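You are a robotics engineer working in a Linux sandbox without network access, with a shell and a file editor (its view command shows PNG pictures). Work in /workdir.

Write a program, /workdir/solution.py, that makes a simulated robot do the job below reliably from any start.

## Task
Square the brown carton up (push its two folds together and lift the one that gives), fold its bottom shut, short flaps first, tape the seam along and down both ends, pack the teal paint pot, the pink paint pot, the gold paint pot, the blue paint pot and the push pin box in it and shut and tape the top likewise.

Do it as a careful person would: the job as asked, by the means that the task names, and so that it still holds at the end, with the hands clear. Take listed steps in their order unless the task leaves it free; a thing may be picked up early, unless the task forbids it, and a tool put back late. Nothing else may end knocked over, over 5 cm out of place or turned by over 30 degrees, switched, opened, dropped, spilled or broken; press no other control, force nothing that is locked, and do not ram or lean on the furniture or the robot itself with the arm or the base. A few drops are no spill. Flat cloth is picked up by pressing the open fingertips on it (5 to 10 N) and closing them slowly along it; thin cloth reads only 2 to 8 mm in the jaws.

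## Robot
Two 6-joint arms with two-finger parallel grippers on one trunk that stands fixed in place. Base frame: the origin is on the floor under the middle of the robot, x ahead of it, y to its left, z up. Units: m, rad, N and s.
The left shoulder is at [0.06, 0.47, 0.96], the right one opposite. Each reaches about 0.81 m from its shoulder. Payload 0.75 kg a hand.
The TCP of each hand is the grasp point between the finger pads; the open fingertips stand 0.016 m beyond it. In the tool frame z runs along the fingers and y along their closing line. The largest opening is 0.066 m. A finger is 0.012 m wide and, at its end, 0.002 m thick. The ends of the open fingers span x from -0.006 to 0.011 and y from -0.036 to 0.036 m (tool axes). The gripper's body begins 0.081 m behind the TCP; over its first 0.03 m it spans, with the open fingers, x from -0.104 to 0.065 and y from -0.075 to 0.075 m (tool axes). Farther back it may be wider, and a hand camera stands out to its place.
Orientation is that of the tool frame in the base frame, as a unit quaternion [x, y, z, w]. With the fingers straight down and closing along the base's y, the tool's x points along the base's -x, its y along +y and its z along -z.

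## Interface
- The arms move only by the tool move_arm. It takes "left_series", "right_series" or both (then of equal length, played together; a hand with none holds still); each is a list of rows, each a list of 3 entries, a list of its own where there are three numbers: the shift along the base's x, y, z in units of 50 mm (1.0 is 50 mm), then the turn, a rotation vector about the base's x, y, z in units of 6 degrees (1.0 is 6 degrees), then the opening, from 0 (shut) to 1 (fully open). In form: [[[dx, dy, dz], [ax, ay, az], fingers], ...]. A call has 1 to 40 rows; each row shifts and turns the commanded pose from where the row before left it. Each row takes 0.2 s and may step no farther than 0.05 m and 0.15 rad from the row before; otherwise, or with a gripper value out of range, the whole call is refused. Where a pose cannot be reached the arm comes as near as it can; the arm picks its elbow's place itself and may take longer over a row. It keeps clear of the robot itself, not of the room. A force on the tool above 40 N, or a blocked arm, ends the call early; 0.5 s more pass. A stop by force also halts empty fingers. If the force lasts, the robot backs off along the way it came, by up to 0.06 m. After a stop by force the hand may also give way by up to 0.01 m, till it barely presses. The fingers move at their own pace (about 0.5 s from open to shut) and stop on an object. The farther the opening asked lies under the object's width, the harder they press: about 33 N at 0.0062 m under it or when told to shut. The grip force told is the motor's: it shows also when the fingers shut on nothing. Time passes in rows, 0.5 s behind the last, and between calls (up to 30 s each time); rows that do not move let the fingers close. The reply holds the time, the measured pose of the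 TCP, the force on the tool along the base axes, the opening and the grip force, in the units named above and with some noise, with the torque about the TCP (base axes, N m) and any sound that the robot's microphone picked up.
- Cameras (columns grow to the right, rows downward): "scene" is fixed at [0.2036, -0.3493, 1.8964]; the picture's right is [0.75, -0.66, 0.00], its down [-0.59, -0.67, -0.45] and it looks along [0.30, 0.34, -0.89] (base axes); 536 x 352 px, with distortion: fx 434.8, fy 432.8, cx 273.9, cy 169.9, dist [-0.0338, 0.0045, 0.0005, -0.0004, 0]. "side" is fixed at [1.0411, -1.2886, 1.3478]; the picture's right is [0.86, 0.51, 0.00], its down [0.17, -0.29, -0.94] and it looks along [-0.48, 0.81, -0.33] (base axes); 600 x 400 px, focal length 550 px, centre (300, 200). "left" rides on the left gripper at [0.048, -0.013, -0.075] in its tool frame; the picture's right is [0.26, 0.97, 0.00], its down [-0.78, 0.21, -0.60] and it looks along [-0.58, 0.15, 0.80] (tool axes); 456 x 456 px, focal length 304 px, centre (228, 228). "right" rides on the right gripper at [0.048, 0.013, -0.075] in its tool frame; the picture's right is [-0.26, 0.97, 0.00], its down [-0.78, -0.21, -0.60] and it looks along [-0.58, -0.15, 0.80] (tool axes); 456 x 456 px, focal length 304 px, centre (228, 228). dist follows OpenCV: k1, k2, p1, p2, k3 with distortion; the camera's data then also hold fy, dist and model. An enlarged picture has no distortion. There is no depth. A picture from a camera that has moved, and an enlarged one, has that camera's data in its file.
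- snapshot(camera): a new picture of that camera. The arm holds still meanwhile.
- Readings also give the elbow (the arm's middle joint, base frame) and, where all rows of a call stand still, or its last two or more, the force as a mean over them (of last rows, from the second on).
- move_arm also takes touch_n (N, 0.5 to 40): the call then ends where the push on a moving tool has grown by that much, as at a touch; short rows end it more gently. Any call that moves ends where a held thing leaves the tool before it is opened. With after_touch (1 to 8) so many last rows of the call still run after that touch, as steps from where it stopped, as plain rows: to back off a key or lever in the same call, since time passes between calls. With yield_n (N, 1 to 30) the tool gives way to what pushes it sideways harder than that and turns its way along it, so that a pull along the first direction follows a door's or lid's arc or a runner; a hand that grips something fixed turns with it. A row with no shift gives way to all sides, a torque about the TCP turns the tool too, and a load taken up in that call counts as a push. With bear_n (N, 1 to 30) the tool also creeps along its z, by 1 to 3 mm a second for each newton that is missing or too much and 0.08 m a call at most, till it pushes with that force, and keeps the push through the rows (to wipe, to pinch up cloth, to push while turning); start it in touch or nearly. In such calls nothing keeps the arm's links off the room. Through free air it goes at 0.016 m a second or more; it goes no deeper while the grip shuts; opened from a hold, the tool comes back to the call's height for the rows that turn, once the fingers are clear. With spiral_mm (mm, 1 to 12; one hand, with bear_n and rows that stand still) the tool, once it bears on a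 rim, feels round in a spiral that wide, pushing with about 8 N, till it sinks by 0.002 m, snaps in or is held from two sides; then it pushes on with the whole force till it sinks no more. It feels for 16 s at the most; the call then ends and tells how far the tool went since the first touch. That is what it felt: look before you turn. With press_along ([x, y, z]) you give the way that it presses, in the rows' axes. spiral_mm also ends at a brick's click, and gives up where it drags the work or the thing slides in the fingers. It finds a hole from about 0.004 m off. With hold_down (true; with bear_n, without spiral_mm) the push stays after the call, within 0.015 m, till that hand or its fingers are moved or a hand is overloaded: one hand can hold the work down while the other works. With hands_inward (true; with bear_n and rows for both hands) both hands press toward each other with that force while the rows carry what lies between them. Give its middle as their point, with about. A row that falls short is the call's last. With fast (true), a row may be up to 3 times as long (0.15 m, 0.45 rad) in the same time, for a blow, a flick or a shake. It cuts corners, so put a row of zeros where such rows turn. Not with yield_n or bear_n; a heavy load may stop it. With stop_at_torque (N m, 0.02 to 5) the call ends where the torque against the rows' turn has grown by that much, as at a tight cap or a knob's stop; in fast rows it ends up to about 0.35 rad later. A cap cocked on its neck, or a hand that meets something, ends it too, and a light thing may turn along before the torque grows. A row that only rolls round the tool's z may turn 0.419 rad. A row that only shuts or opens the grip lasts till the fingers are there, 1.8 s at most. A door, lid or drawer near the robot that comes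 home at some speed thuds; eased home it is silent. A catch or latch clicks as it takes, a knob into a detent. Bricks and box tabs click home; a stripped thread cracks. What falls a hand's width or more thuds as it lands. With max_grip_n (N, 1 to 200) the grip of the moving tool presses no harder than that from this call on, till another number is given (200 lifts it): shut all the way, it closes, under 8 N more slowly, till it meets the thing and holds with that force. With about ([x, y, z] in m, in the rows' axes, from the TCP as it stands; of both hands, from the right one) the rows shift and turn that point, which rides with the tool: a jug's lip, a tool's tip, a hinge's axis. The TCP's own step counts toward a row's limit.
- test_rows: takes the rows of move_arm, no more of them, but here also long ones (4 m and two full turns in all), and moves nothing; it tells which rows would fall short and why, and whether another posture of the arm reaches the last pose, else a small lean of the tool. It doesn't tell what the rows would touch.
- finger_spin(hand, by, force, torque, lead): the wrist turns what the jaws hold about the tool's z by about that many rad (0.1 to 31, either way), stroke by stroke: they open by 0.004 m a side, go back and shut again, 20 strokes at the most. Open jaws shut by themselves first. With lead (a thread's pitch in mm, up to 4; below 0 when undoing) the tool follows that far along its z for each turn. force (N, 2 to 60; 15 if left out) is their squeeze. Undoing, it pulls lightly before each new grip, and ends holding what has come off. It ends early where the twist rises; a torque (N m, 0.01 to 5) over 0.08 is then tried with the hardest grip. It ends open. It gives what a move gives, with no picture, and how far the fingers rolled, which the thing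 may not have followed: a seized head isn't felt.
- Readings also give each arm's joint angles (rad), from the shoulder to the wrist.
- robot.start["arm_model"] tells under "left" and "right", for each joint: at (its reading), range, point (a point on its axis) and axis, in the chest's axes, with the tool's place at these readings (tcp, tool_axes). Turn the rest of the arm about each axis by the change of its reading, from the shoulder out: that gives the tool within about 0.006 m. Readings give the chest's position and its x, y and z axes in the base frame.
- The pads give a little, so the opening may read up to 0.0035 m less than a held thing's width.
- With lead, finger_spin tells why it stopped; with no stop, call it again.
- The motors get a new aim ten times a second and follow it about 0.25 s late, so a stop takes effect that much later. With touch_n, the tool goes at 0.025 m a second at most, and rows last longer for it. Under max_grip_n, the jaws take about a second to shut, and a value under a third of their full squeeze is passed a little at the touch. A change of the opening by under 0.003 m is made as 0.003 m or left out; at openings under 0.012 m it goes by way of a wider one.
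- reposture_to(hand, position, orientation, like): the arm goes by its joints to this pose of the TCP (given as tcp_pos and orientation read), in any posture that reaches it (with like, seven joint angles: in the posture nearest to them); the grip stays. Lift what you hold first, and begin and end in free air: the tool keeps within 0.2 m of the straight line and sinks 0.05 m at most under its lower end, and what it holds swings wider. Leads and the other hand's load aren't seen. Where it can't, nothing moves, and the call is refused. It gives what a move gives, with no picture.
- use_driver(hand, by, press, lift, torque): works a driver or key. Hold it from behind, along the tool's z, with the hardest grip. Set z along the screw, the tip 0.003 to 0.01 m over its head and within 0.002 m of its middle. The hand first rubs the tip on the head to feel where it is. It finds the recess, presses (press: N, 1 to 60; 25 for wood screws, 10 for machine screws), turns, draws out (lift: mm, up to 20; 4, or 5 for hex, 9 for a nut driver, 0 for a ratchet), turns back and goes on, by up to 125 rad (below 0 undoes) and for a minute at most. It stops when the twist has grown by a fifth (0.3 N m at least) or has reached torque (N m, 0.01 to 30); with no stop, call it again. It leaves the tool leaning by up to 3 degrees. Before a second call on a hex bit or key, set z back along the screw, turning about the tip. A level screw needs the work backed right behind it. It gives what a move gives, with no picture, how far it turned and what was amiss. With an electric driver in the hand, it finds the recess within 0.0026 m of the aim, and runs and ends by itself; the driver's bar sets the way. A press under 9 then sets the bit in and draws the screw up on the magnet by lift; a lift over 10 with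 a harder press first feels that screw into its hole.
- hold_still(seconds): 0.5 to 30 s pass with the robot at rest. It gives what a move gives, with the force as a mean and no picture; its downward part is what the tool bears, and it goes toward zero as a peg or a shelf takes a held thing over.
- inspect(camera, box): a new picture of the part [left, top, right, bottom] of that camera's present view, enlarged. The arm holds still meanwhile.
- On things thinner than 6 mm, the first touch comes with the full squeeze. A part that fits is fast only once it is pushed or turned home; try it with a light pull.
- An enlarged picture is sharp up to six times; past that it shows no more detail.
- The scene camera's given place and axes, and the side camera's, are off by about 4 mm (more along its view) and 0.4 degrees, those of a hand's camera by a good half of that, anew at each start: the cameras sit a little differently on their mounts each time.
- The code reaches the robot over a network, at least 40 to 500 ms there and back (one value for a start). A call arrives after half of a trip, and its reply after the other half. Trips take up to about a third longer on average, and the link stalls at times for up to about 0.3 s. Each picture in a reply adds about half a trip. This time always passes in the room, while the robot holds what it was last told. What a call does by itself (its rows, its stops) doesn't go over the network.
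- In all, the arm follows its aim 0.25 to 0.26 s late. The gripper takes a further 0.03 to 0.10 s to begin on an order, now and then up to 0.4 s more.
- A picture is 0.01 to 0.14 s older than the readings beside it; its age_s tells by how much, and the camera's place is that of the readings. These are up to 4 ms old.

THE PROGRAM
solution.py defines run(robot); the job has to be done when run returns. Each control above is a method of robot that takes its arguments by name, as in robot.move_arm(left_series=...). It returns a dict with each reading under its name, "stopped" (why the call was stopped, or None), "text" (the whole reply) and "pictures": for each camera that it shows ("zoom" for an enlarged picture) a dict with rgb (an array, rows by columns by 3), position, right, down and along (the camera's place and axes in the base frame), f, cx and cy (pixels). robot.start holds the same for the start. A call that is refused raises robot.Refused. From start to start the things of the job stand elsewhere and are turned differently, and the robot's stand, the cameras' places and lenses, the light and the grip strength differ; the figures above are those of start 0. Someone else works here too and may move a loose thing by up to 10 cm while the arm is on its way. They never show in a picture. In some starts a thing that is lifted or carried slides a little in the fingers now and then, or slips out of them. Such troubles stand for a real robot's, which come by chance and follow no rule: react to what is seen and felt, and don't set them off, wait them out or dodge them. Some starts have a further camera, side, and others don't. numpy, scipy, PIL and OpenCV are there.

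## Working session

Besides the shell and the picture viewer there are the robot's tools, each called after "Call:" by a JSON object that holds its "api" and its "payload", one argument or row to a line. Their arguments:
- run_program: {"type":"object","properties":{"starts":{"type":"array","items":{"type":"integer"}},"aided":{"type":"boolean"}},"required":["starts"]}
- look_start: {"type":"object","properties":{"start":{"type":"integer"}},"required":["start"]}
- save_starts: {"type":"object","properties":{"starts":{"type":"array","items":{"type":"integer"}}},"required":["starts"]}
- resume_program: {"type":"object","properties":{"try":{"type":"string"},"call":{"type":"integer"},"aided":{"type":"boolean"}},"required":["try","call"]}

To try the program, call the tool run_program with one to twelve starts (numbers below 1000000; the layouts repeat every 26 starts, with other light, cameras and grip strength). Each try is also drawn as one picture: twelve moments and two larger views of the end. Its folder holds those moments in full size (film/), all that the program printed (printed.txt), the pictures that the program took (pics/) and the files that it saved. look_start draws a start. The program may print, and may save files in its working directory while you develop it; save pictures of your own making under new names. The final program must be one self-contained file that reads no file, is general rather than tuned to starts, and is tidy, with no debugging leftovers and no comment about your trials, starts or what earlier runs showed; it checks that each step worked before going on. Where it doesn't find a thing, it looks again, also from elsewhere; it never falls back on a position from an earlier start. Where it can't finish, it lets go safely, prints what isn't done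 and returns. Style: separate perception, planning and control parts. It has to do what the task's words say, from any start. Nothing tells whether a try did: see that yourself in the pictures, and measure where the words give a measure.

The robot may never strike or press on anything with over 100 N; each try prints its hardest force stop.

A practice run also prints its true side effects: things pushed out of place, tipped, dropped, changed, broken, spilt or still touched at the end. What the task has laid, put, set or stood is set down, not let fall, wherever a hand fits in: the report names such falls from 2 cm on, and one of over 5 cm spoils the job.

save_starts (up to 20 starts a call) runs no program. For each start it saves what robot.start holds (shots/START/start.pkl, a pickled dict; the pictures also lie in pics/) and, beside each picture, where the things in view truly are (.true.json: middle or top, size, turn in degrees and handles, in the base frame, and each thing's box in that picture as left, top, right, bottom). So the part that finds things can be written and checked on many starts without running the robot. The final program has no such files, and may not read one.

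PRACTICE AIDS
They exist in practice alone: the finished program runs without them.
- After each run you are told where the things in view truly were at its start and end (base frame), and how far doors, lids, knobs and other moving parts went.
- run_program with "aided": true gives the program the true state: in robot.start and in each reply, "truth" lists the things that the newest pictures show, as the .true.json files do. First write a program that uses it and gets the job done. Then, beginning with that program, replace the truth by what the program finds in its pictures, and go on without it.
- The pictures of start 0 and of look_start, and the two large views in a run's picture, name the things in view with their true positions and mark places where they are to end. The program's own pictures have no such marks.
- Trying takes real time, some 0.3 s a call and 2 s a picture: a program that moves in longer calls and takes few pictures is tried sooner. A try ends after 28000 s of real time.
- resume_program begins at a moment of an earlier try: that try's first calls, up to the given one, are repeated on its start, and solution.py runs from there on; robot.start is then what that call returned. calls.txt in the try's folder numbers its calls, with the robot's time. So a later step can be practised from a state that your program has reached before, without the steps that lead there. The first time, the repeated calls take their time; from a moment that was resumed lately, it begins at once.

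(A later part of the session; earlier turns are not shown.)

```bash
cd /workdir; cat src/e_planning.py
```

```text
# ======================================================================================
# Planning: where an arm may go
# ======================================================================================

def between(start, end, step=0.02, step_angle=0.1):
    """Poses on the straight way from one pose (left out) to another."""
    gap = start.gap_to(end)
    count = max(1, math.ceil(max(np.linalg.norm(gap[:3]) / step, np.linalg.norm(gap[3:]) / step_angle) - 1e-6))
    return [start.moved(gap * (i + 1) / count) for i in range(count)]


def through(poses, step=0.02, step_angle=0.1):
    """Poses on the straight ways through a row of poses."""
    return [poses[0]] + [p for a, b in zip(poses, poses[1:]) for p in between(a, b, step, step_angle)]


def ball_gap(one, other):
    """The least distance between two sets of balls (middles, radii); the middles may have leading axes."""
    squares = ((one[0] ** 2).sum(-1)[..., :, None] + (other[0] ** 2).sum(-1)[..., None, :]
               - 2 * one[0] @ np.swapaxes(other[0], -1, -2))
    return (np.sqrt(np.maximum(squares, 0)) - one[1][:, None] - other[1]).min((-1, -2))


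class World:
    """What is known of the table and the things on it."""

    def __init__(self):
        self.table, self.things = USUAL_TABLE, {}

    def __getitem__(self, name):
        return self.things[name]

    def put(self, thing):
        self.things[thing.name] = thing
        return thing

    def boxes(self, *without):
        table = Box.between("table", Pose(), (0.1, -1, self.table - 0.2), (1.2, 1, self.table))
        return [DECK, table] + [box for name, thing in self.things.items() if name not in without
                                for box in thing.boxes() if box.name not in without]


class Room:
    """What one arm, with its opening and its load, has to keep clear of.

    The fingers and the load may meet the boxes whose names are in `touching`.
    """

    def __init__(self, linkage, opening, boxes, other_arm=None, load=NO_LOAD, touching=()):
        self.linkage, self.opening, self.load, self.other_arm = linkage, opening, load, other_arm
        self.boxes = Boxes(boxes)
        self.touched = np.array([box.name in touching for box in self.boxes.list], bool)

    def carrying(self, load):
        room = copy.copy(self)
        room.load = load
        return room

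    def balls(self, q):
        return self.linkage.balls(q, self.opening, self.load)

    def clearance(self, q):
        """The least gap at each set of joint readings."""
        middles, radii = self.balls(q)
        gaps = self.boxes.distance(middles) - radii[:, None]
        gaps[..., :FINGER_BALLS + len(self.load), self.touched] = np.inf
        least = gaps.min((-1, -2))
        hand, upper = FINGER_BALLS + len(self.load) + len(PALM_BALLS), len(UPPER_ARM_BALLS)
        least = np.minimum(least, ball_gap((middles[..., :hand, :], radii[:hand]), (middles[..., -upper:, :], radii[-upper:])))
        if self.other_arm is not None:
            least = np.minimum(least, ball_gap((middles, radii), self.other_arm) - 0.005)
        return least


class Route:
    """A search for a clear way between two sets of joint angles."""

    WEIGHT = vec(1.0, 1.0, 0.8, 0.45, 0.45, 0.3)

    def __init__(self, room, start, goal, margin=0.035):
        self.room, self.start, self.goal, self.margin = room, start, goal, margin
        self.ends = [(q, float(room.clearance(q)) - 0.002) for q in (start, goal)]
        self.random = np.random.default_rng(0)

    @staticmethod
    def span(a, b):
        return np.linalg.norm((a - b) * Route.WEIGHT, axis=-1)

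    def is_clear(self, a, b):
        """Near the two ends less than the full margin will do, as they may lie close to things."""
        q = np.linspace(a, b, int(self.span(a, b) / 0.035) + 2)
        needed = np.minimum.reduce([np.full(len(q), self.margin)] + [gap + 0.06 * self.span(q, end) for end, gap in self.ends])
        return all(np.all(self.room.clearance(q[k::3]) >= needed[k::3]) for k in range(min(3, len(q))))

    def find(self):
        if self.is_clear(self.start, self.goal):
            return [self.start, self.goal]
        trees = [[(self.start, None)], [(self.goal, None)]]
        low = np.maximum(np.minimum(self.start, self.goal) - 0.7, SAFE_LOW)
        high = np.minimum(np.maximum(self.start, self.goal) + 0.7, SAFE_HIGH)
        for attempt in range(1500):
            growing, waiting = trees[attempt % 2], trees[1 - attempt % 2]
            if not self.grow(growing, self.random.uniform(low, high), self.random.uniform(0.08, 0.5)):
                continue
            if self.grow(waiting, growing[-1][0], np.inf):
                return self.shortened(self.branch(trees[0])[::-1] + self.branch(trees[1])[1:])
        raise Trouble("no clear way for the arm")

    def grow(self, tree, toward, longest):
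        spans = self.span(np.array([q for q, _ in tree]), toward)
        near = int(spans.argmin())
        q = tree[near][0] + (toward - tree[near][0]) * min(1, longest / max(spans[near], 1e-9))
        clear = self.is_clear(tree[near][0], q)
        if clear:
            tree.append((q, near))
        return clear

    @staticmethod
    def branch(tree):
        out, at = [], len(tree) - 1
        while at is not None:
            out.append(tree[at][0])
            at = tree[at][1]
        return out

    def shortened(self, way):
        for _ in range(2):
            way = [way[0]] + [q for a, b in zip(way, way[1:]) for q in np.linspace(a, b, 4)[1:]]
            short, at = [way[0]], 0
            while at < len(way) - 1:
                at = next((k for k in range(len(way) - 1, at + 1, -1) if self.is_clear(way[at], way[k])), at + 1)
                short.append(way[at])
            way = short[::-1]
        return way


AS_GIVEN = (Pose(),)
EITHER_ROLL = (Pose(-EX * 0.003), Pose(EX * 0.003, turn_about(2, np.pi)))    # the fingertips lie a little off the TCP


def ranked_ways(room, ways, start, least, rolls, count):
    """Of some ways (cost, poses), those that the arm can follow with most room at least cost: (score, poses), best first.

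    Each is tried with each roll of the tool; one that begins near the joint readings `start` is preferred.
    """
    ranked = []
    for (cost, poses), roll in itertools.product(sorted(ways, key=lambda way: way[0]), rolls):
        bar = ranked[-1][0] if len(ranked) == count else -np.inf
        if 2 - cost <= bar:
            break
        way = [pose @ roll for pose in poses]
        q = room.linkage.track(way)
        if q is not None:
            q = room.linkage.track(through(way, 0.025, 0.2))
        if q is None:
            continue
        score = min(joint_margin(q).min() / 0.25, 1) - cost - 0.15 * min(Route.span(start, q[0]), 1)
        gap = room.clearance(q).min() if score + 1 > bar else -np.inf
        if gap >= least:
            ranked = sorted(ranked + [(score + min(gap / 0.02, 1), way)], key=lambda entry: -entry[0])[:count]
    return ranked


def best_way(room, ways, start, least=0.003, rolls=EITHER_ROLL):
    return next((way for _, way in ranked_ways(room, ways, start, least, rolls, 1)), None)


def best_pair(rooms, ways, starts, least=0.003, rolls=EITHER_ROLL):
    """Like best_way, for two arms that follow their ways together and have to keep apart."""
    options = [[(score, way, room.balls(room.linkage.joints(way))) for score, way in ranked_ways(room, own, start, least, rolls, 12)]
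               for room, own, start in zip(rooms, ways, starts)]
    best, top = None, -np.inf
    for one, other in itertools.product(*options):
        gap = ball_gap(one[2], other[2]).min() if one[0] + other[0] + 1 > top else -np.inf
        if gap > 0.012 and one[0] + other[0] + min(gap / 0.03, 1) > top:
            best, top = (one[1], other[1]), one[0] + other[0] + min(gap / 0.03, 1)
    return best


def filling(boxes):
    """Balls (x, y, z, radius) that fill boxes."""
    balls = []
    for box in boxes:
        radius = np.clip(box.half.min(), 0.008, 0.014)
        inset = np.maximum(box.half - radius, 0)
        points = np.array(list(itertools.product(*(np.linspace(-h, h, math.ceil(h / radius * 0.9) + 1) for h in inset))))
        if box.drum:
            points[:, :2] /= np.maximum(np.linalg.norm(points[:, :2], axis=1, keepdims=True) / inset[0], 1)
        balls += [(*point, radius) for point in box.pose(points)]
    return np.array(balls)


def viewpoints(room, mount, point, distance, count, lean=0.55, axis=-UP, seed=0):
    """Joint readings, drawn at random, at which a hand's camera has a point well in view."""
    random = np.random.default_rng(seed)
    poses = []
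    for _ in range(count):
        aside = random.normal(size=3)
        along = unit(axis + (aside - axis * (aside @ axis)) * lean)
        camera = Pose(point - along * distance * random.uniform(0.88, 1.12), tool_axes(along, random.normal(size=3)) @ turn((-0.33, 0, 0)))
        poses.append(camera @ mount.inverse())
    q = room.linkage.joints(poses)
    q = q[joint_margin(q) > 0.08]
    return q[room.clearance(q) > 0.04] if len(q) else q


def spread_out(q, count, start):
    """So many of the joint readings, as unlike each other as can be, in a short order from the start."""
    chosen = [q[np.abs(q[:, 3]).argmax()]]
    while len(chosen) < count:
        chosen.append(q[np.min([np.linalg.norm((q - c) * (2, 1, 1, 1, 1, 0.4), axis=1) for c in chosen], 0).argmax()])
    return min(itertools.permutations(chosen), key=lambda order: np.abs(np.diff([start, *order], axis=0)).max(1).sum())
```

```bash
cd /workdir; cat src/f_steps.py src/j_job.py
```

```text
# ======================================================================================
# Planning: the hands' ways for each step
# ======================================================================================

FLAT_PLACE = (0.445, 0.10, rad(-96))        # x, y and yaw of the carton while it is squared,
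STAND_PLACE = (0.42, -0.02, rad(-90))       # while it is stood up or turned over,
WORK_PLACE = (0.42, -0.04, rad(-35))        # and while it is shut and taped
WORK_SPACE = [cuboid((0.2, -0.21, 0), (0.62, 0.27, 1)), cuboid((0.38, -0.25, 0), (0.54, 0.34, 1)), drum(*WORK_PLACE[:2], 0.2, 0, 1)]
SQUARING = np.radians([2, 8, 16, 28, 42, 56, 70, 86])
HUNG_CORNER = rad(35)
FOLD_OPENING, RAISE_OPENING, PINCH_OPENING = 0.046, 0.056, 0.04


def leaning(toward, angle):
    """The way down, leant toward a level direction."""
    return -UP * math.cos(angle) + toward * math.sin(angle)


def fingertips(point, axes):
    """The tool's pose with the middle of its fingertips at a point."""
    return Pose(point - axes[:, 2] * FINGERTIP, axes)


def backed(pose, by):
    return pose.shifted(-pose.R[:, 2] * by)


def pokes(leans=(0, 15, 30)):
    """Orientations of the tool for pressing down with shut fingers, each with its cost."""
    for lean in leans:
        for azimuth, roll in itertools.product(degrees(0, 360, 45) if lean else (0,), degrees(0, 180, 45)):
            yield lean / 60, tool_axes(leaning(heading(azimuth), rad(lean)), heading(roll))


def grasp_ways(thing, lean):
    """Ways to take a pot or the pin box by its sides, with the fingers leant by so much."""
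    height = 0.022 if thing.name == PINS else 0.030
    for azimuth in thing.pose.yaw + (vec(-90, 90) * rad(1) if thing.name == PINS else degrees(0, 360, 15)):
        grip = Pose(thing.pose.p + UP * height, tool_axes(leaning(heading(azimuth), lean), heading(azimuth + np.pi / 2)))
        yield 0, [backed(grip, 0.075), grip]


def free_spots(thing, hand, obstacles, keep_clear):
    """Places on the table, nearest first, where a thing is out of the way and can be taken from straight above."""
    spots = level_grid((0.33, -0.62), (0.62, 0.62), thing.pose.p[2], 0.025).reshape(-1, 3)
    middles = spots + UP * 0.02
    reach = np.linalg.norm((spots - SHOULDER[hand])[:, :2], axis=1)
    spots = spots[(reach < 0.56) & (Boxes(obstacles).distance(middles).min(1) > 0.075)
                  & (Boxes(keep_clear).distance(middles).min(1) > 0.05)]
    return spots[np.linalg.norm(spots - thing.pose.p, axis=1).argsort()]


def shifting_ways(thing, grip, spots, obstacles):
    """Ways to carry a thing from where it is gripped to one of some spots: just clear of the table where they are free."""
    lines = thing.pose.p + UP * 0.02 + (spots - thing.pose.p) * np.linspace(0.2, 1, 12)[:, None, None]
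    free = Boxes(obstacles).distance(lines).min((0, 2)) > 0.04
    for lift, chosen in ((0.009, spots[free][:25]), (0.048, spots[:10])):
        for spot, angle in itertools.product(chosen, np.radians((0, -35, 35, -70, 70))):
            end = grip.turned(UP * angle, thing.pose.p).shifted(spot - thing.pose.p)
            cost = np.linalg.norm(spot - thing.pose.p) * 4 + abs(angle) / 4 + lift * 30
            yield cost, [grip.shifted(UP * lift), end.shifted(UP * lift), end, backed(end, 0.06)]


def sliding_ways(carton, goal, hand):
    """Ways to press on the flat carton and to take it along to its goal."""
    start = carton.wall_frame("front")
    spot = vec(-0.055 if hand == "left" else 0.2, BOARD, 0)
    gap = start.gap_to(goal.wall_frame("front"))
    for cost, axes in pokes():
        poses = [fingertips(start.moved(gap * share)(spot), axes) for share in np.linspace(0, 1, 5)]
        yield cost, [poses[0].shifted(UP * 0.1)] + poses + [poses[-1].shifted(UP * 0.05)]


def fold_way(carton, hand, slant):
    """A hand's way at its fold of the flat carton: above it, beside it, then against it at each angle of SQUARING."""
    front = carton.wall_frame("front")
    across, foot = front.R[:, 0], front.p - UP * BOARD
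    inward, poses = across if hand == "left" else -across, []
    for corner in SQUARING:
        if hand == "left":
            tilt, fold = max(rad(11), corner - rad(38)), foot - across * (HALF_LENGTH + BOARD * math.sin(corner))
        else:
            tilt, fold = slant, foot + across * (HALF_LENGTH + 0.151 * math.cos(corner) + BOARD * math.sin(corner))
            fold = fold + UP * max(0.151 * math.sin(corner) - 0.008, 0)
        tip = fold - inward * 0.006 * math.cos(tilt) + UP * 0.006 * math.sin(tilt)
        poses.append(fingertips(tip, tool_axes(leaning(inward, tilt), np.cross(UP, inward))))
    beside = poses[0].shifted(-inward * 0.008)
    return [beside.shifted(UP * 0.09), beside] + poses


def raising_ways(carton):
    """Ways to pinch the lying carton's upper bottom flap, to let the carton hang level and to stand it up."""
    flap = carton.flap_frame("back", BOTTOM, 0)
    hung = standing_carton(*STAND_PLACE, carton.wall_frame("front").p[2] - BOARD, HUNG_CORNER).flap_frame("back", BOTTOM, 0)
    for pitch, yaw in itertools.product((38, 42, 46, 50), (20, 28, 36)):
        grip = Pose((0.03, 0, 0.054), turn_about(1, -rad(yaw)) @ tool_axes(-UP, EY))
        pinch = (flap @ grip).turned(flap.R[:, 0] * rad(pitch))
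        end, inward = hung @ grip, hung.R[:, 1]
        lift = UP * 0.17 + level(end.p - pinch.p) * 0.4
        yield pitch / 30 + yaw / 150, [backed(pinch, 0.05), pinch, (flap @ grip).shifted(lift),
                                       end.shifted(UP * 0.05 + inward * 0.035), end.shifted(UP * 0.016 + inward * 0.035), end, backed(end, 0.07)]


def carried(carton, place, bends):
    """The carton's states as it is lifted, bent to some corner angles, carried to a place (x, y, yaw) and set down."""
    states = [carton] + [carton.changed(corner=corner) for corner in bends]
    shift, angle = level(vec(*place) - carton.pose.p), wrap(2 * (place[2] - carton.pose.yaw)) / 2
    states += [states[-1].slid(*(shift * share)[:2], angle * share) for share in np.linspace(0, 1, int(abs(angle) / 0.2) + 2)[1:]]
    return [carton] + [state.changed(state.pose.shifted(UP * 0.012)) for state in states] + states[-1:]


def wall_for(carton, walls, hand):
    """Of two opposite walls, the one on a hand's side."""
    return max(walls, key=lambda wall: carton.wall_frame(wall).p[1] * SHOULDER[hand][1])


def steering_ways(cartons, hand):
    """Ways to pinch the upright short flap on a hand's side and to lead the carton through a row of states."""
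    end, wall = cartons[0].upper_end, wall_for(cartons[0], SHORT_WALLS, hand)
    for lean in (0, 12, -12, 24, -24):
        grip = Pose((0, 0, end * 0.057), turn_about(1, rad(lean)) @ tool_axes(-UP * end, EY))
        poses = [carton.flap_frame(wall, end, 0) @ grip for carton in cartons]
        yield abs(lean) / 50, [poses[0].shifted(UP * 0.07)] + poses + [poses[-1].shifted(UP * 0.055)]


def folding_ways(carton, wall, angles):
    """Ways for shut fingertips to push an upper flap through some angles; they begin above it."""
    end = carton.upper_end
    along, inward = carton.flap_frame(wall, end, 0).R.T[:2]
    for lean, skew, roll in itertools.product((35, 25, 48), (0, -14, 14, -28, 28), degrees(0, 180, 45)):
        poses = []
        for angle in angles:
            flap = carton.flap_frame(wall, end, angle)
            fingers = unit(leaning(inward, min(rad(lean), rad(160) - angle)) + along * math.tan(rad(skew)))
            axes = tool_axes(fingers, along) @ turn_about(2, roll)
            stand_off = BOARD / 2 + np.abs(flap.R[:, 1] @ axes) @ (0.006, 0.002, 0)
            poses.append(fingertips(flap((0, -stand_off, end * 0.046)), axes))
        yield abs(lean - 35) / 60 + abs(skew) / 70, [poses[0].shifted(UP * 0.06)] + poses


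# ======================================================================================
# Control: the steps of the job
# ======================================================================================

SET = 0.6                           # a crease keeps this share of the angle that it was bent by
ALL_FLAPS = {(wall, end): 0.06 for wall in WALLS for end in (BOTTOM, TOP)}


class Job(Handler):

    @property
    def carton(self):
        return self.world[CARTON]

    def make_room(self):
        start = self.carton.wall_frame("front")
        gap = start.gap_to(flat_carton(*FLAT_PLACE, self.world.table).wall_frame("front"))
        swept = [cuboid((-0.105, -0.01, -0.124), (0.255, 0.1, 0.124), frame=start.moved(gap * share)) for share in (0.1, 0.4, 0.7, 1)]
        self.clear_space(WORK_SPACE + swept)

    def lay_straight(self):
        """Slides the flat carton to where both hands get at its folds."""
        goal = flat_carton(*FLAT_PLACE, self.world.table)

        def done():
            gap = self.carton.pose.gap_to(goal.pose)
            return np.linalg.norm(gap[:2]) < 0.02 and abs(gap[5]) < rad(4)

        def slide():
            ways = self.approach(CARTON, lambda: self.plan_both(
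                lambda hand: sliding_ways(self.carton, goal, hand), 0, ["table"], [CARTON]), 0)
            self.rig.follow({arm: way[:1] for arm, way in ways.items()})
            self.rig.press({arm: -UP * 6 for arm in ways})
            self.rig.follow({arm: way[1:-1] for arm, way in ways.items()}, 0.008)
            self.rig.press({arm: NO_PUSH for arm in ways})
            self.rig.follow({arm: way[-1:] for arm, way in ways.items()})
            self.world.put(goal)
            self.look_again(CARTON, *self.arms)

        self.persist("laying the carton straight", done, slide)

    def open_out(self):
        """Pushes the two folds together and lifts the one that gives."""
        slants = itertools.cycle(np.radians((39, 34, 42)))

        def squeeze():
            self.lay_straight()
            slant = next(slants)
            ways = self.approach(CARTON, lambda: self.plan_both(
                lambda hand: [(0, fold_way(self.carton, hand, slant))], FOLD_OPENING, ["table"], [CARTON], EITHER_ROLL[:1]), FOLD_OPENING)
            flat, across = self.carton, self.carton.wall_frame("front").R[:, 0]
            self.rig.follow({arm: way[:1] for arm, way in ways.items()}, 0.012)
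            self.rig.follow({arm: way[1:2] for arm, way in ways.items()}, 0.004, pushes={arm: -UP * 2 for arm in ways})
            self.rig.press({self.left: -UP * 7})
            went = level(self.rig.bear({self.right: -across * 5 - UP * 2})[self.right])
            self.rig.press({self.left: across * 9 - UP * 7, self.right: -across * 9 - UP})
            print("z", mm([arm.pose.p[2] for arm in ways]), mm([arm.target.p[2] for arm in ways]), mm(went))
            ways[self.right] = [pose.shifted(went) for pose in ways[self.right]]
            for reached, corner in enumerate(SQUARING[1:], 2):
                force = np.interp(corner, (rad(16), rad(42)), (15, 3))
                self.rig.follow({arm: [way[reached]] for arm, way in ways.items()}, 0.005,
                                pushes={self.left: across * force - UP * 7, self.right: -across * force})
                span = np.linalg.norm(self.right.pose.p - self.left.pose.p) - np.linalg.norm(self.right.target.p - self.left.target.p)
                print("span", dg(corner), mm(span), TRUE.get("brown carton left wall",{}).get("now"))
                if rad(20) < corner < rad(50) and not -0.016 < span < 0.007:
                    break
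            self.rig.wait(2)
            self.rig.follow({arm: way[reached:0:-1][:5] for arm, way in ways.items()}, pushes={arm: NO_PUSH for arm in ways})
            self.rig.follow({self.left: [self.left.target.shifted(UP * 0.03 - across * 0.03)],
                             self.right: [self.right.target.shifted(UP * 0.01 + across * 0.05)]})
            self.world.put(flat.changed(corner=rad(32)))
            self.look_again(CARTON, *self.arms, corner=0.15, or_else=[flat])

        self.persist("opening the carton out", lambda: self.carton.corner > rad(22), squeeze, 5)

    def stand_up(self):
        """Lifts the carton by its upper bottom flap and stands it on its open top."""
        def lift():
            self.park(self.left)
            pinch, lifted, over, landing, end, clear = self.approach(CARTON, lambda: {
                self.right: self.plan(self.right, raising_ways(self.carton), RAISE_OPENING, without=[CARTON])}, RAISE_OPENING)[self.right]
            lying = self.carton
            self.rig.follow({self.right: [pinch]})
            self.right.opening = 0
            self.rig.follow({self.right: [pinch, lifted]}, 0.03)
            self.rig.wait(3)
            self.rig.follow({self.right: [over]})
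            self.rig.follow({self.right: [landing, end]}, 0.006)
            self.rig.grip({self.right: PINCH_OPENING})
            self.rig.follow({self.right: [clear]})
            self.world.put(standing_carton(*STAND_PLACE, self.world.table, HUNG_CORNER))
            self.look_again(CARTON, self.right, corner=0.2, flaps=ALL_FLAPS, or_else=[lying])

        self.persist("standing the carton up", lambda: self.carton.pose.R[2, 2] > 0.9, lift)

    def steer(self, place, bends=()):
        """Takes the open carton by its upright short flaps, carries it to a place (x, y, yaw) and bends it there."""
        def plan():
            cartons = carried(self.carton, place, bends)
            return self.plan_both(lambda hand: steering_ways(cartons, hand), PINCH_OPENING, without=[CARTON])

        ways = self.approach(CARTON, plan, PINCH_OPENING, corner=0.05, flaps=ALL_FLAPS)
        self.rig.follow({arm: way[:1] for arm, way in ways.items()})
        self.rig.grip({arm: 0 for arm in ways})
        self.rig.follow({arm: way[1:-1] for arm, way in ways.items()}, 0.012, 0.06)
        self.rig.grip({arm: PINCH_OPENING for arm in ways})
        self.rig.follow({arm: way[-1:] for arm, way in ways.items()})
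        self.world.put(carried(self.carton, place, bends)[-1])
        self.look_again(CARTON, *self.arms, corner=0.12, flaps=ALL_FLAPS)

    def fold_pair(self, walls, deepest, seconds=3):
        """Pushes two opposite upper flaps down together, as far as an angle, and lets them spring back."""
        end = self.carton.upper_end
        flaps = [(wall, end) for wall in walls]
        moving = flaps + [(wall, end) for wall in SHORT_WALLS]

        def plan():
            first = min(self.carton.flaps[flap] for flap in flaps) - rad(18)
            angles = np.linspace(first, deepest, int((deepest - first) / 0.25) + 2)
            return self.plan_both(lambda hand: folding_ways(self.carton, wall_for(self.carton, walls, hand), angles), 0, walls, moving)

        ways = self.approach(CARTON, plan, 0, corner=0.03, flaps={flap: 0.08 for flap in flaps})
        self.rig.follow(ways, 0.01)
        side(self, self.carton.pose.p + UP * .05, .2); print(angles_())
        self.rig.wait(seconds)
        back = {arm: way[::-1][:len(way) * 2 // 3] for arm, way in ways.items()}
        self.rig.follow({arm: way + [way[-1].shifted(UP * 0.07)] for arm, way in back.items()})
        self.world.put(self.carton.changed(flaps={flap: max(SET * deepest, self.carton.flaps[flap]) for flap in flaps}))
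        self.look_again(CARTON, *self.arms, corner=0.03, flaps={flap: 0.1 for flap in moving})
```

```bash
cd /workdir; cat src/g_control.py src/h_worker.py
```

```text
# ======================================================================================
# Control: moving the arms and taking pictures
# ======================================================================================

FRICTION = vec(0.0052, 0.0108, 0.0075, 0.0022, 0.0017, 0.006)     # how far each joint trails its command
SOFTNESS = vec(0.010, 0.005, 0.005, 0.017, 0.012, 0.02)           # how far each joint gives, in rad per N m
ROW_SHIFT, ROW_TURN = 0.05, rad(6)
NO_PUSH = np.zeros(3)


class Blocked(Trouble):
    """A move ended early."""


def camera_pose(picture):
    return Pose(picture["position"], np.column_stack([picture["right"], picture["down"], picture["along"]]))


class Arm:
    """One arm: its readings, what it was last told, and how to tell it so that it gets where it should.

    `push` is the force that it is to exert at the point `contact` of the tool. `load` are the balls that fill
    what it holds, whose `weight` hangs at the point `centre`.
    """

    def __init__(self, hand, start):
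        self.hand = hand
        self.nominal = self.linkage = Linkage(hand)
        self.read(start)
        self.mount = self.reading.inverse() @ camera_pose(start["pictures"][hand])
        self.opening = min(self.width, FULL_OPENING)
        self.unload()
        self.rest()

    def unload(self):
        self.load, self.weight, self.centre, self.contact = NO_LOAD, 0.0, np.zeros(3), UP * FINGERTIP

    def read(self, reply):
        side, self.angles = -1 if self.hand == "left" else 1, list(reply[self.hand + "_joint angles"])
        self.q = np.delete(self.angles, 2) * (side, 1, 1, side, 1, side)
        self.reading = Pose(reply[self.hand + "_tcp_pos"], Rotation.from_quat(reply[self.hand + "_orientation"]).as_matrix())
        self.width, self.force = reply[self.hand + "_width"], vec(*reply[self.hand + "_wrist_force"])

    def rest(self):
        """Makes the arm's present place its goal."""
        self.goal, self.driven = self.q, self.q
        self.heading, self.bias, self.push = np.zeros(6), np.zeros(6), NO_PUSH
        self.aim = self.aims_for([self.q], NO_PUSH)[0]

    @property
    def pose(self):
        return self.linkage.pose(self.q)

    @property
    def target(self):
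        return self.linkage.pose(self.goal)

    @property
    def balls(self):
        return self.linkage.balls(self.q, self.width, self.load)

    def aims_for(self, track, push):
        """The poses to command along a joint track while the push changes evenly, allowing for sag and friction."""
        aims = []
        for self.goal, self.push in zip(track, np.linspace(self.push, push, len(track) + 1)[1:]):
            tool = self.nominal.pose(self.goal)
            torques = (self.nominal.torques(self.goal, self.push, tool(self.contact))
                       + self.nominal.torques(self.goal, UP * self.weight, tool(self.centre)))
            driven = self.goal + SOFTNESS * torques
            self.heading, self.driven = np.clip(self.heading + (driven - self.driven) / 0.003, -1, 1), driven
            aims.append(self.nominal.pose(driven - self.nominal.sag(self.goal) + FRICTION * self.heading + self.bias))
        return aims

    def rows_for(self, aims):
        rows = []
        for aim in aims:
            gap, self.aim = self.aim.gap_to(aim), aim
            rows.append([(gap[:3] / ROW_SHIFT).tolist(), (gap[3:] / ROW_TURN).tolist(), self.opening / FULL_OPENING])
        return rows


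class Rig:
    """The robot's two arms and its cameras."""

    def __init__(self, robot):
        self.robot, self.sounds = robot, []
        self.arms = {hand: Arm(hand, robot.start) for hand in HANDS}
        self.left, self.right = (self.arms[hand] for hand in HANDS)
        self.scene, self.scene_error, self.gains = robot.start["pictures"]["scene"], np.zeros(6), {}

    def other(self, arm):
        return self.left if arm is self.right else self.right

    def call(self, name, **arguments):
        try:
            reply = getattr(self.robot, name)(**arguments)
        except self.robot.Refused as refusal:
            raise Trouble(f"{name} was refused: {refusal}")
        for arm in self.arms.values():
            if arm.hand + "_tcp_pos" in reply:
                arm.read(reply)
        self.sounds += [line for line in reply["text"].splitlines() if line.startswith("heard")]
        return reply

    def anchor(self):
        """Makes the robot's aims known, at the start and after a stop, by sending the arms to where they are."""
        for arm in self.arms.values():
            arm.rest()
            self.call("reposture_to", hand=arm.hand, position=arm.aim.p.tolist(), like=arm.angles,
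                      orientation=Rotation.from_matrix(arm.aim.R).as_quat().tolist())

    def play(self, tracks, pushes=None, **options):
        """Plays joint tracks of equal length, one for each arm that moves, ending with the given pushes."""
        aims = {arm: [arm.aim] + arm.aims_for(track, (pushes or {}).get(arm, arm.push)) for arm, track in tracks.items()}
        rows = {arm: [] for arm in aims}
        for i in range(1, len(next(iter(aims.values())))):
            gaps = {arm: poses[i - 1].gap_to(poses[i]) for arm, poses in aims.items()}
            parts = max(len(between(poses[i - 1], poses[i], 0.048, 0.145)) for poses in aims.values())
            for arm, poses in aims.items():
                rows[arm] += arm.rows_for([poses[i - 1].moved(gaps[arm] * (k + 1) / parts) for k in range(parts)])
        for first in range(0, len(next(iter(rows.values()))), 40):
            reply = self.call("move_arm", **{arm.hand + "_series": r[first:first + 40] for arm, r in rows.items()}, **options)
            short = [f"{key}: {value}" for key, value in reply.items() if "out of reach" in key]
            if reply["stopped"] or short:
                self.anchor()
                raise Blocked(reply["stopped"] or short[0])

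    def follow(self, ways, step=0.015, step_angle=0.08, pushes=None):
        """Moves arms together on straight ways through their poses, of which each has equally many."""
        ways = {arm: [arm.target] + list(poses) for arm, poses in ways.items()}
        fine = {arm: [] for arm in ways}
        for i in range(1, len(next(iter(ways.values())))):
            parts = max(len(between(poses[i - 1], poses[i], step, step_angle)) for poses in ways.values())
            for arm, poses in ways.items():
                gap = poses[i - 1].gap_to(poses[i])
                fine[arm] += [poses[i - 1].moved(gap * (k + 1) / parts) for k in range(parts)]
        tracks = {arm: arm.linkage.joints(poses) for arm, poses in fine.items()}
        for arm, track in tracks.items():
            if not (joint_margin(track).min() > -0.035 and np.abs(np.diff([arm.goal, *track], axis=0)).max() < 2.5):
                raise Trouble(f"the {arm.hand} arm cannot follow that way")
        self.play(tracks, pushes)

    def shift(self, arm, by, step=0.015):
        self.follow({arm: [arm.target.shifted(by)]}, step)

    def press(self, pushes, rows=4):
        """Changes the arms' pushes where they stand."""
        self.play({arm: [arm.goal] * rows for arm in pushes}, pushes)

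    def bear(self, pushes, farthest=0.03):
        """Lets arms go on along their pushes until they truly exert them. Gives how far each went."""
        starts = {arm: arm.target.p for arm in pushes}
        self.press(pushes)
        for _ in range(8):
            ahead = {arm: max((arm.pose.p - arm.target.p) @ unit(push), 0) for arm, push in pushes.items()}
            if max(ahead.values()) < 0.0015:
                break
            if any(np.linalg.norm(arm.target.p - start) > farthest for arm, start in starts.items()):
                raise Trouble("a hand met nothing to press on")
            self.follow({arm: [arm.target.shifted(unit(push) * ahead[arm])] for arm, push in pushes.items()}, 0.005)
        return {arm: arm.target.p - start for arm, start in starts.items()}

    def settle(self, *arms, within=0.0015):
        """Corrects arms in free air until they are where they were sent."""
        for _ in range(3):
            gaps = {arm: arm.pose.gap_to(arm.target) * (1, 1, 1, 0.1, 0.1, 0.1) for arm in arms}
            off = [arm for arm in arms if np.abs(gaps[arm]).max() > within]
            if not off:
                return
            for arm in off:
                error = arm.goal - arm.q
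                arm.bias = np.clip(arm.bias + error * (error * arm.heading > 0), -0.03, 0.03)
                arm.heading = np.where(np.abs(error) > 0.002, np.sign(error), arm.heading)
            self.play({arm: [arm.goal] for arm in off})

    def grip(self, openings, force=200):
        """Opens or shuts grippers where they stand."""
        for arm, opening in openings.items():
            arm.opening = opening
        self.play({arm: [arm.goal] * 2 for arm in openings}, max_grip_n=force)

    def wait(self, seconds):
        self.call("hold_still", seconds=seconds)

    def view(self, camera, picture, pose):
        """A view in true colours, with the parts of the robot that may hide things in it."""
        middles, radii = (np.concatenate(part) for part in zip(*(arm.linkage.balls(arm.q, arm.width) for arm in self.arms.values())))
        apart = np.linalg.norm(middles - pose.p, axis=1) > radii + 0.012
        hiding = middles[apart], radii[apart]
        if self.gains.get(camera) is None:
            self.gains[camera] = white_balance(View(picture, pose, hiding))
        return View(picture, pose, hiding, 1.0 if self.gains[camera] is None else self.gains[camera])

    def hand_view(self, arm):
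        picture = self.call("snapshot", camera=arm.hand)["pictures"][arm.hand]
        return self.view(arm.hand, picture, arm.pose @ arm.mount.moved(arm.linkage.camera_error))

    def scene_view(self, middle=None, radius=0.0):
        """The scene camera's whole picture, or an enlarged part round a point."""
        whole = View(self.scene, camera_pose(self.scene).moved(self.scene_error))
        low, high = np.zeros(2), whole.size
        if middle is not None:
            pixel, depth = whole.project(middle)
            reach = max(radius * whole.focal / depth, 30)
            low, high = np.clip(pixel - reach, 0, whole.size - 40), np.clip(pixel + reach, 40, whole.size)
        picture = self.call("inspect", camera="scene", box=[int(v) for v in (*low, *high)])["pictures"]["zoom"]
        return self.view("scene", picture, camera_pose(picture).moved(self.scene_error))


# ======================================================================================
# Control: getting about, and keeping track of things
# ======================================================================================

TURNS = {CARTON: degrees(-60, 61, 5), GUN: degrees(-180, 180, 10), LEAFLET: degrees(-12, 13, 3), PINS: degrees(-90, 90, 12)}
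TABLE_MIDDLE, TABLE_REACH = (0.53, 0.0), (0.31, 0.68)


class Worker:
    """Moves the arms clear of what is known, and keeps that knowledge up to date."""

    def __init__(self, robot):
        self.rig, self.world = Rig(robot), World()
        self.left, self.right = self.arms = self.rig.left, self.rig.right

    def room(self, arm, opening=None, touching=(), without=(), alone=False):
        return Room(arm.linkage, max(arm.opening, arm.width) if opening is None else opening, self.world.boxes(*without),
                    None if alone else self.rig.other(arm).balls, arm.load, touching)

    def plan(self, arm, ways, opening=None, touching=(), without=(), least=0.003, rolls=EITHER_ROLL):
        """The best of some ways for an arm, whatever the other arm does meanwhile."""
        way = best_way(self.room(arm, opening, touching, without, alone=True), ways, arm.goal, least, rolls)
        if way is None:
            raise Trouble(f"the {arm.hand} hand has no way to go")
        return way

    def plan_both(self, ways, opening, touching=(), without=(), rolls=EITHER_ROLL):
        """The best ways for the two arms to follow together; `ways(hand)` gives those to choose from."""
        pair = best_pair([self.room(arm, opening, touching, without, alone=True) for arm in self.arms],
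                         [ways(hand) for hand in HANDS], [arm.goal for arm in self.arms], rolls=rolls)
        if pair is None:
            raise Trouble("the two hands have no ways to go together")
        return dict(zip(self.arms, pair))

    def travel(self, arm, goal, opening=None):
        """Takes an arm through free air to joint readings or to a pose."""
        goal = arm.linkage.joints([goal])[0] if isinstance(goal, Pose) else goal
        if opening is not None:
            arm.opening = opening
        way = Route(self.room(arm), arm.goal, goal).find()
        track = [a + (b - a) * (1 - math.cos(t)) / 2 for a, b in zip(way, way[1:])
                 for t in np.linspace(0, np.pi, int(np.abs((b - a) * (1.3, 1.3, 1.3, 1, 1, 0.8)).max() / 0.08) + 4)[1:]]
        arm.bias = np.zeros(6)
        self.rig.play({arm: track})

    def park(self, *arms):
        for arm in arms or self.arms:
            goal = arm.linkage.joints([Pose((0.3, math.copysign(0.62, SHOULDER[arm.hand][1]), 1.05), tool_axes(-UP, EY))])[0]
            if np.abs(goal - arm.goal).max() > 0.05:
                self.travel(arm, goal)

    def glance(self, arm, point, distance=0.3, lean=0.4, axis=-UP, seed=0):
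        """A view of a point from the nearest fit place of a hand's camera, or None."""
        q = viewpoints(self.room(arm), arm.mount, point, distance, 300, lean, axis, seed)
        if not len(q):
            return None
        self.travel(arm, q[Route.span(q, arm.goal).argmin()])
        return self.rig.hand_view(arm)

    def spot(self, view, name, middle=TABLE_MIDDLE, reach=TABLE_REACH):
        """Looks for a thing, lying as it was delivered, in a view. Gives whether it was found."""
        thing, match = locate(view, as_delivered(name, self.world.table), middle, reach, TURNS.get(name, (0,)))
        if match > (0.5 if name in (CARTON, LEAFLET) + POTS else 0.35):
            thing, fit = measure([view], thing, self.world.boxes(name), thing.spread(0.008, 0.08))
            if fit.share > 0.45 or name == LEAFLET:
                self.world.put(thing)
                return True
        return False

    def search(self, name):
        """Finds a thing with the scene camera, or else with the hands' cameras from above several parts of the table."""
        if self.spot(self.rig.scene_view(), name):
            return
        side = self.world[name].pose.p[1] if name in self.world.things else -1 if name in (GUN,) + POTS[2:] else 1
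        places = [vec(x, y, self.world.table) for x in (0.42, 0.62) for y in (-0.45, -0.18, 0.18, 0.45)]
        for place in sorted(places, key=lambda p: abs(p[1] - np.clip(side, -0.45, 0.45))):
            arm = self.left if place[1] > 0 else self.right
            view = self.glance(arm, place, 0.42, 0.25)
            if view is not None and self.spot(view, name, place[:2], (0.25, 0.25)):
                return
        raise Trouble(f"the {name} cannot be found")

    def survey(self):
        """Finds the carton, learns the arms' and cameras' errors on it, then finds everything else."""
        self.spot(self.rig.scene_view(), LEAFLET, (0.68, 0), (0.14, 0.3))
        self.rig.anchor()
        self.park()
        self.rig.gains.clear()
        for attempt in range(3):
            self.search(CARTON)
            if self.learn_errors(attempt):
                break
        else:
            raise Trouble("the cameras do not agree on the carton's place")
        view = self.rig.scene_view()
        self.spot(view, LEAFLET, (0.68, 0), (0.14, 0.3))
        for name in [name for name in ITEMS + (GUN,) if not self.spot(view, name)]:
            self.search(name)

    def learn_errors(self, seed):
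        carton, shots = self.world[CARTON], []
        for arm in self.arms:
            room = self.room(arm, alone=True)
            places = viewpoints(room, arm.mount, carton.pose.p, 0.375, 600, seed=seed)
            places = places[room.balls(places)[0][..., 2].min(1) > self.world.table + 0.11]
            for q in spread_out(places, 5, arm.goal):
                self.travel(arm, q)
                shots.append((self.rig.hand_view(arm), arm.hand, arm.q, arm.mount))
            self.park(arm)
        (carton, table, scene_error, linkages), fit = calibrate(carton, self.world.table, self.rig.scene_view(carton.pose.p, 0.3), shots)
        print(f"calibrated: {fit.share:.0%} of {fit.seen} edge points agree")
        if fit.share < 0.75:
            return False
        self.world.table, self.rig.scene_error = table, scene_error
        self.world.put(carton)
        for arm in self.arms:
            arm.linkage = linkages[arm.hand]
        return True

    def look_again(self, name, *arms, corner=0.0, flaps=None, or_else=()):
        """Measures a thing anew with some hands' cameras from where they are, and finds it again if it has gone.

        `corner` and `flaps` tell how far these may have changed on the carton; `or_else` are other states it may be in.
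        """
        guesses, views = [self.world[name], *or_else], [self.rig.hand_view(arm) for arm in arms]
        place = guesses[0].pose.p
        if name == CARTON or not arms:
            views.append(self.rig.scene_view(place, 0.3))
        for attempt in range(3):
            if attempt == 2:
                self.park()
                views = [self.rig.scene_view(place, 0.4)]
            if attempt:
                turns = degrees(-40, 41, 10) if name not in POTS else (0,)
                guesses = [max((locate(view, guess, place[:2], (0.14, 0.14), turns) for view in views), key=lambda found: found[1])[0]
                           for guess in guesses]
            fits = [measure(views, guess, self.world.boxes(name), guess.spread(0.008, 0.08), corner, flaps) for guess in guesses]
            thing, fit = max(fits, key=lambda found: found[1].share)
            if fit.share > (0.7 if name == CARTON else 0.5) and fit.seen > 15:
                return self.world.put(thing)
        if name == CARTON:
            raise Trouble("the carton is not as it should be")
        self.search(name)
        return self.world[name]

    def approach(self, name, plan, opening, **loose):
        """Brings hands to the beginnings of their ways to a thing, and gives the rest of these ways.

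        `plan()` gives a way for each arm from what is known; it is asked again after a look from close by.
        """
        ways = plan()
        for _ in range(5):
            for arm, way in ways.items():
                self.travel(arm, way[0], opening)
            self.look_again(name, *ways, **loose)
            ways = plan()
            if all(Route.span(arm.goal, arm.linkage.joints(way[:1])[0]) < 0.12 for arm, way in ways.items()):
                self.rig.follow({arm: way[:1] for arm, way in ways.items()})
                self.rig.settle(*ways)
                return {arm: way[1:] for arm, way in ways.items()}
        raise Trouble(f"the {name} does not keep its place")
```

```bash
cd /workdir; cat src/i_items.py dev/harness.py tools/dry2.py tools/dry_extra.py tools/b.sh tools/l.sh dev/t6.py
```

```text
# ======================================================================================
# Control: handling the pots and the pin box
# ======================================================================================

ITEM_GRIP = 25


class Handler(Worker):
    """Takes, carries and sets down the things that are to be packed."""

    def persist(self, what, done, attempt, tries=3):
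        """Makes attempts at a step until it is done."""
        for _ in range(tries):
            if done():
                return
            try:
                attempt()
            except Trouble as trouble:
                print(f"trouble with {what}: {trouble}")
                self.back_off()
        if not done():
            raise Trouble(f"{what} did not work")

    def back_off(self):
        """Lets go, and takes the hands up and away."""
        self.rig.press({arm: NO_PUSH for arm in self.arms})
        self.rig.grip({arm: min(arm.width + 0.012, FULL_OPENING) for arm in self.arms})
        for arm in self.arms:
            arm.unload()
        self.park()

    def arm_for(self, name):
        return self.left if self.world[name].pose.p[1] > -0.03 else self.right

    def take(self, arm, name, grip):
        """Goes from above a thing to the pose `grip` and shuts the fingers on it."""
        self.rig.follow({arm: [grip]}, 0.012)
        self.rig.settle(arm)
        self.rig.grip({arm: 0}, ITEM_GRIP)
        hold = arm.pose.inverse() @ self.world[name].pose
        hold.p[1] = 0
        arm.load = filling(Thing(name, hold).boxes())
        self.check_hold(arm, name)
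        return hold

    @staticmethod
    def check_hold(arm, name):
        if not 0.042 < arm.width < 0.056:
            raise Trouble(f"the {name} is not in the {arm.hand} hand")

    def shift_item(self, name, keep_clear):
        """Carries a thing, just clear of the table, to the nearest free spot outside some boxes."""
        arm, view = self.arm_for(name), self.rig.scene_view()

        def plan():
            thing, others = self.world[name], self.world.boxes(name)[2:]
            spots = free_spots(thing, arm.hand, others, keep_clear)
            spots = spots[bare_table(view, spots) | (np.linalg.norm(spots - thing.pose.p, axis=1) < 0.06)]
            room = self.room(arm, FULL_OPENING, ["table"], [name], alone=True)
            for lean in degrees(0, 61, 12):
                down = best_way(room.carrying(NO_LOAD), grasp_ways(thing, lean), arm.goal)
                if down:
                    load = filling(thing.changed(down[-1].inverse() @ thing.pose).boxes())
                    away = best_way(room.carrying(load), shifting_ways(thing, down[-1], spots, others), arm.goal, rolls=AS_GIVEN)
                    if away:
                        return {arm: down + away}
            raise Trouble(f"the {name} cannot be moved")

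        grip, lifted, over, end, clear = self.approach(name, plan, FULL_OPENING)[arm]
        hold = self.take(arm, name, grip)
        self.rig.follow({arm: [lifted, over, end]})
        self.world.put(Thing(name, Pose.on_level(*(arm.pose @ hold).p[:2], self.world.table, (arm.pose @ hold).yaw)))
        self.rig.grip({arm: FULL_OPENING})
        arm.unload()
        self.rig.follow({arm: [clear]})
        self.look_again(name, arm)

    def clear_space(self, keep_clear):
        """Sets aside all things that stand within some boxes."""
        def outside(name):
            return Boxes(keep_clear).distance(self.world[name].pose.p + UP * 0.02).min() > 0.03

        for name in sorted(ITEMS, key=lambda name: -abs(self.world[name].pose.p[1])):
            self.persist(f"setting the {name} aside", lambda: outside(name), lambda: self.shift_item(name, keep_clear), 4)


# ---------------------------------------------------------------- development harness
import builtins, glob, io, pickle, time, traceback
np.set_printoptions(precision=3, suppress=True, linewidth=200)
CALLS = [0]; TRUE = {}; REC = []; JOB = [None]
def print(*a):
    with open('log.txt', 'a') as f: builtins.print(f'#{CALLS[0]}', *a, file=f)
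def mm(v): return ' '.join(f'{x*1e3:.1f}' for x in np.ravel(v))
def dg(v): return ' '.join(f'{math.degrees(x):.1f}' for x in np.ravel(v))
def angles():
    t = TRUE.get('brown carton inside', {})
    return 'TRUE ' + ' '.join(n.split()[2][0] + n.split()[3][0].upper() + f"={t['now']:.0f}" for n, t in sorted(TRUE.items()) if 'now' in t and t['fresh'] and abs(t['now']) > 1 and 'back wall' not in n)
class Spy:
    def __init__(s, r): s._r = r; s.start = r.start; s.Refused = r.Refused
    def __getattr__(s, n):
        f = getattr(s._r, n)
        def g(**kw):
            CALLS[0] += 1; r = f(**kw)
            if 'truth' in r:
                for t in TRUE.values(): t['fresh'] = False
                TRUE.update({t['name']: {**t, 'fresh': True} for t in r['truth']})
            ex = [l for l in r['text'].split('\n') if l.startswith('heard')]
            if ex or r.get('stopped'): print('   ', n, ex, r.get('stopped'))
            if n == 'move_arm' and JOB[0]:
                for a in JOB[0].arms:
                    if a.hand + '_series' in kw:
                        a.read(r); REC.append((CALLS[0], a.hand, a.goal, a.q, a.nominal.joints([a.aim])[0], a.heading, a.push, a.force, r[a.hand + '_wrist_torque'], len(kw[a.hand + '_series'])))
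                        if VERBOSE[0]:
                            g = a.target.gap_to(a.pose)
                            print('     ', a.hand[0], 'p', ' '.join(f'{x*1e3:.0f}' for x in a.pose.p), '| off', mm(g[:3]), '|', dg(g[3:]), '| push', a.push.round(0), 'F', a.force.round(0), 'w', mm(a.width))
                if VERBOSE[0] > 1: print('     ', angles())
            return r
        return g
VERBOSE = [0]
class P(pickle.Pickler):
    def persistent_id(s, o):
        if isinstance(o, Spy): return 'robot'
        if isinstance(o, type) and globals().get(o.__name__) is o: return o.__name__
class U(pickle.Unpickler):
    def persistent_load(s, i): return s.robot if i == 'robot' else globals()[i]
def checkpoint(job, tag):
    with open(f'cp_{tag}_{CALLS[0]}.pkl', 'wb') as f: P(f).dump((job, TRUE))
    print('== checkpoint', tag, '|', angles())
def restore(robot, run, tag):
    f = sorted(glob.glob(f'/workdir/runs/{run}*/cp_{tag}_*.pkl'))[0]
    u = U(open(f, 'rb')); u.robot = robot; job, t = u.load(); TRUE.update(t); CALLS[0] = int(f.split('_')[-1][:-4]); return job
TNAME = {GUN: 'red tape gun', CARTON: 'brown carton', LEAFLET: 'carton leaflet'}
def compare(thing):
    t = TRUE.get(TNAME.get(thing.name, thing.name))
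    if thing.name == CARTON:
        fl = ' '.join(w[0] + 'TB'[e > 0] + f'={math.degrees(a):.0f}' for (w, e), a in sorted(thing.flaps.items()) if abs(a) > .02)
        f = thing.wall_frame('front')
        return f'EST corner {dg(thing.corner)} {fl} front {mm(f.p)} yaw {dg(f.yaw)} | {angles()} front {t and (t["centre"], t["yaw"], t["tilt"])}'
    return f'EST {thing.name} {mm(thing.pose.p)} yaw {dg(thing.pose.yaw)} TRUE {t and (t["centre"], t["yaw"], t["tilt"], t["fresh"])}'
_measure = measure
def measure(views, thing, *a, **k):
    out, fit = _measure(views, thing, *a, **k)
    print('   measure', f'share {fit.share:.2f} of {fit.seen}', compare(out))
    if DRAW[0]:
        for i, v in enumerate(views):
            im = np.clip(v.rgb[..., ::-1] * 300, 0, 255).astype('uint8').copy()
            o = Outline(v, v.pose, Boxes(out.boxes() + [Box(b.name, b.pose, b.half, None, b.drum) for b in a[0]]))
            if len(o.index):
                for p, inner, d, c in zip(o.pixels, o.inner, *o.search(v, np.full(len(o.index), 4.))):
                    cv2.circle(im, tuple(int(round(x * 8)) for x in p), 10, ((255, 128, 0) if inner else (0, 255, 0)) if abs(d) < 2 and c > .15 else (0, 0, 255), -1, cv2.LINE_AA, 3)
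            cv2.imwrite(f'fit_{CALLS[0]:03d}_{thing.name[:4]}{i}.png', im)
    return out, fit
DRAW = [1]
def side(job, point, radius, cam='side'):
    P0 = job.rig.pics.get(cam)
    if P0 is None: return
    v = View(P0, camera_pose(P0)); px, d = v.project(vec(*point)); k = radius * v.focal / d
    job.rig.robot.inspect(camera=cam, box=[int(x) for x in (*np.clip(px - k, 0, v.size - 20), *np.clip(px + k, 20, v.size))])
def run(robot):
    robot = Spy(robot); t0 = time.process_time()
    if RESUME: job = restore(robot, *RESUME)
    else:
        job = Job(robot); job.rig.pics = {k: v for k, v in robot.start['pictures'].items() if k in ('side', 'scene')}
    JOB[0] = job
    try: trial(job)
    except Exception: print(traceback.format_exc())
    print('end, cpu', round(time.process_time() - t0, 1), angles()); pickle.dump(REC, open('rec.pkl', 'wb'))
angles_ = angles
"""kinematic dry run: dry2.py 'layouts' step step ..."""
exec(open('/workdir/tools/dv.py').read())
import traceback
START=pickle.load(open('/workdir/shots/20/start.pkl','rb'))
class Fake:
    start=START; Refused=KeyError
STAT={}
def play(self,tracks,pushes=None,**o):
    job=JOB[0]; STAT['calls']=STAT.get('calls',0)+1; STAT['rows']=STAT.get('rows',0)+len(next(iter(tracks.values())))
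    Q={a:np.array(tracks[a]) if a in tracks else a.goal[None] for a in job.arms}
    for arm,t in tracks.items():
        t=np.array(t); arm.goal=arm.q=t[-1]; arm.push=(pushes or {}).get(arm,arm.push)
        STAT['m'+arm.hand[0]]=min(STAT.get('m'+arm.hand[0],9),joint_margin(t).min())
        arm.width=arm.opening if arm.opening>0 else WIDTH(arm)
        B=job.world.boxes(); m,r=arm.linkage.balls(t,arm.width,arm.load); d=(Boxes(B).distance(m)-r[:,None]).min(0)
        nf=FINGER_BALLS+len(arm.load)
        for k,b in enumerate(B):
            n=b.name if b.name in job.world.things or b.name in('deck','table') else 'carton'
            own=n=='table' or n=='carton' or (n!='deck' and np.linalg.norm(job.world[n].pose.p-job.world[n].pose.p*0-arm.pose.p)<(.2 if n==GUN else .09)) or n==HELD.get(arm)
            if n=='carton' and not CARTON_TOO[0]: continue
            g=d[nf:,k].min() if own else d[:,k].min(); key=arm.hand[0]+':'+n[:4]
            if g<.012: STAT[key]=min(STAT.get(key,9),g)
    g=ball_gap(*(a.linkage.balls(Q[a],a.width,a.load) for a in job.arms)).min()
    if g<.02: STAT['arms']=min(STAT.get('arms',9),g)
HELD={}; CARTON_TOO=[False]
def WIDTH(arm):
    job=JOB[0]
    if arm in HELD and len(arm.load): return .022 if HELD[arm]==GUN else .05
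    for n in ITEMS:
        if np.linalg.norm(job.world[n].pose.p+UP*.03-arm.pose.p)<.02: HELD[arm]=n; return .05
    if np.linalg.norm(job.world[GUN].pose((-.046,-.018,-.014))-arm.pose.p)<.03: HELD[arm]=GUN; return .022
    return .003
Rig.play=play; Rig.wait=lambda s,t:None; Rig.anchor=lambda s:None
Rig.hand_view=lambda s,a:None; Rig.scene_view=lambda s,*a:None
bare_table=lambda v,s:np.ones(len(s),bool)
Worker.look_again=lambda s,name,*a,**k:s.world[name]
JOB=[None]
if os.path.exists('tools/dry_extra.py'): exec(open('tools/dry_extra.py').read())
def dry(s,steps):
    job=JOB[0]=Job(Fake()); job.world=layout(s); job.park(); out=f'{s:2d}'
    for st in steps:
        STAT.clear(); t0=time.time(); quiet=st.startswith('_'); st=st.lstrip('_')
        try: eval('job.'+st+('' if '(' in st else '()'),{**globals(),'job':job})
        except Trouble as e: out+=f' | {st} TROUBLE {e}'; break
        if not quiet: out+=f' | {st[:9]} {time.time()-t0:.0f}s '+' '.join(f'{k} {v:.2f}' if k in('ml','mr') else f'{k} {v}' if k in ('calls','rows') else f'{k} {v*1e3:.0f}' for k,v in STAT.items() if k!='rows')
    print(out); return job
if __name__=='__main__':
    for s in (LAYOUTS if sys.argv[1]=='all' else eval(sys.argv[1]+',')): dry(s,sys.argv[2:])
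side=lambda *a,**k:None; angles_=lambda:''; TRUE={}; mm=dg=lambda v:''
import builtins
def print(*a):
    if a and a[0] not in ('','z','span'): builtins.print(*a)
def stood(job,corner=34): job.world.put(standing_carton(*STAND_PLACE,.74,rad(corner)))
def upright(job,place=None):
    place=place or WORK_PLACE
    job.world.put(Carton(Pose.on_level(*place[:2],.74+LONG_HINGE+BOARD/2,place[2])@Pose(R=turn_about(0,np.pi)),np.pi/2,{(w,e):np.pi/2*(e==BOTTOM) for w in WALLS for e in (1,-1)}))
Job.stood=stood; Job.upright=upright
#!/bin/bash
# build a development version: b.sh trialfile
cd /workdir; cat src/*.py dev/harness.py dev/$1.py > solution.py; python3 -m py_compile solution.py && python3 -m pyflakes solution.py 2>/dev/null | grep -v redefinition; true
#!/bin/bash
# l.sh [run] : log of a run (default: newest)
d=$(ls -d /workdir/runs/${1:-}* | tail -1); echo $d; cut -c1-${2:-230} $d/log.txt
RESUME=('081_start4','stood')
def trial(job):
    DRAW[0]=0
    for bends in ((90,147,102),(78,),(102,)):
        job.steer(STAND_PLACE,np.radians(bends)); checkpoint(job,'s')
```

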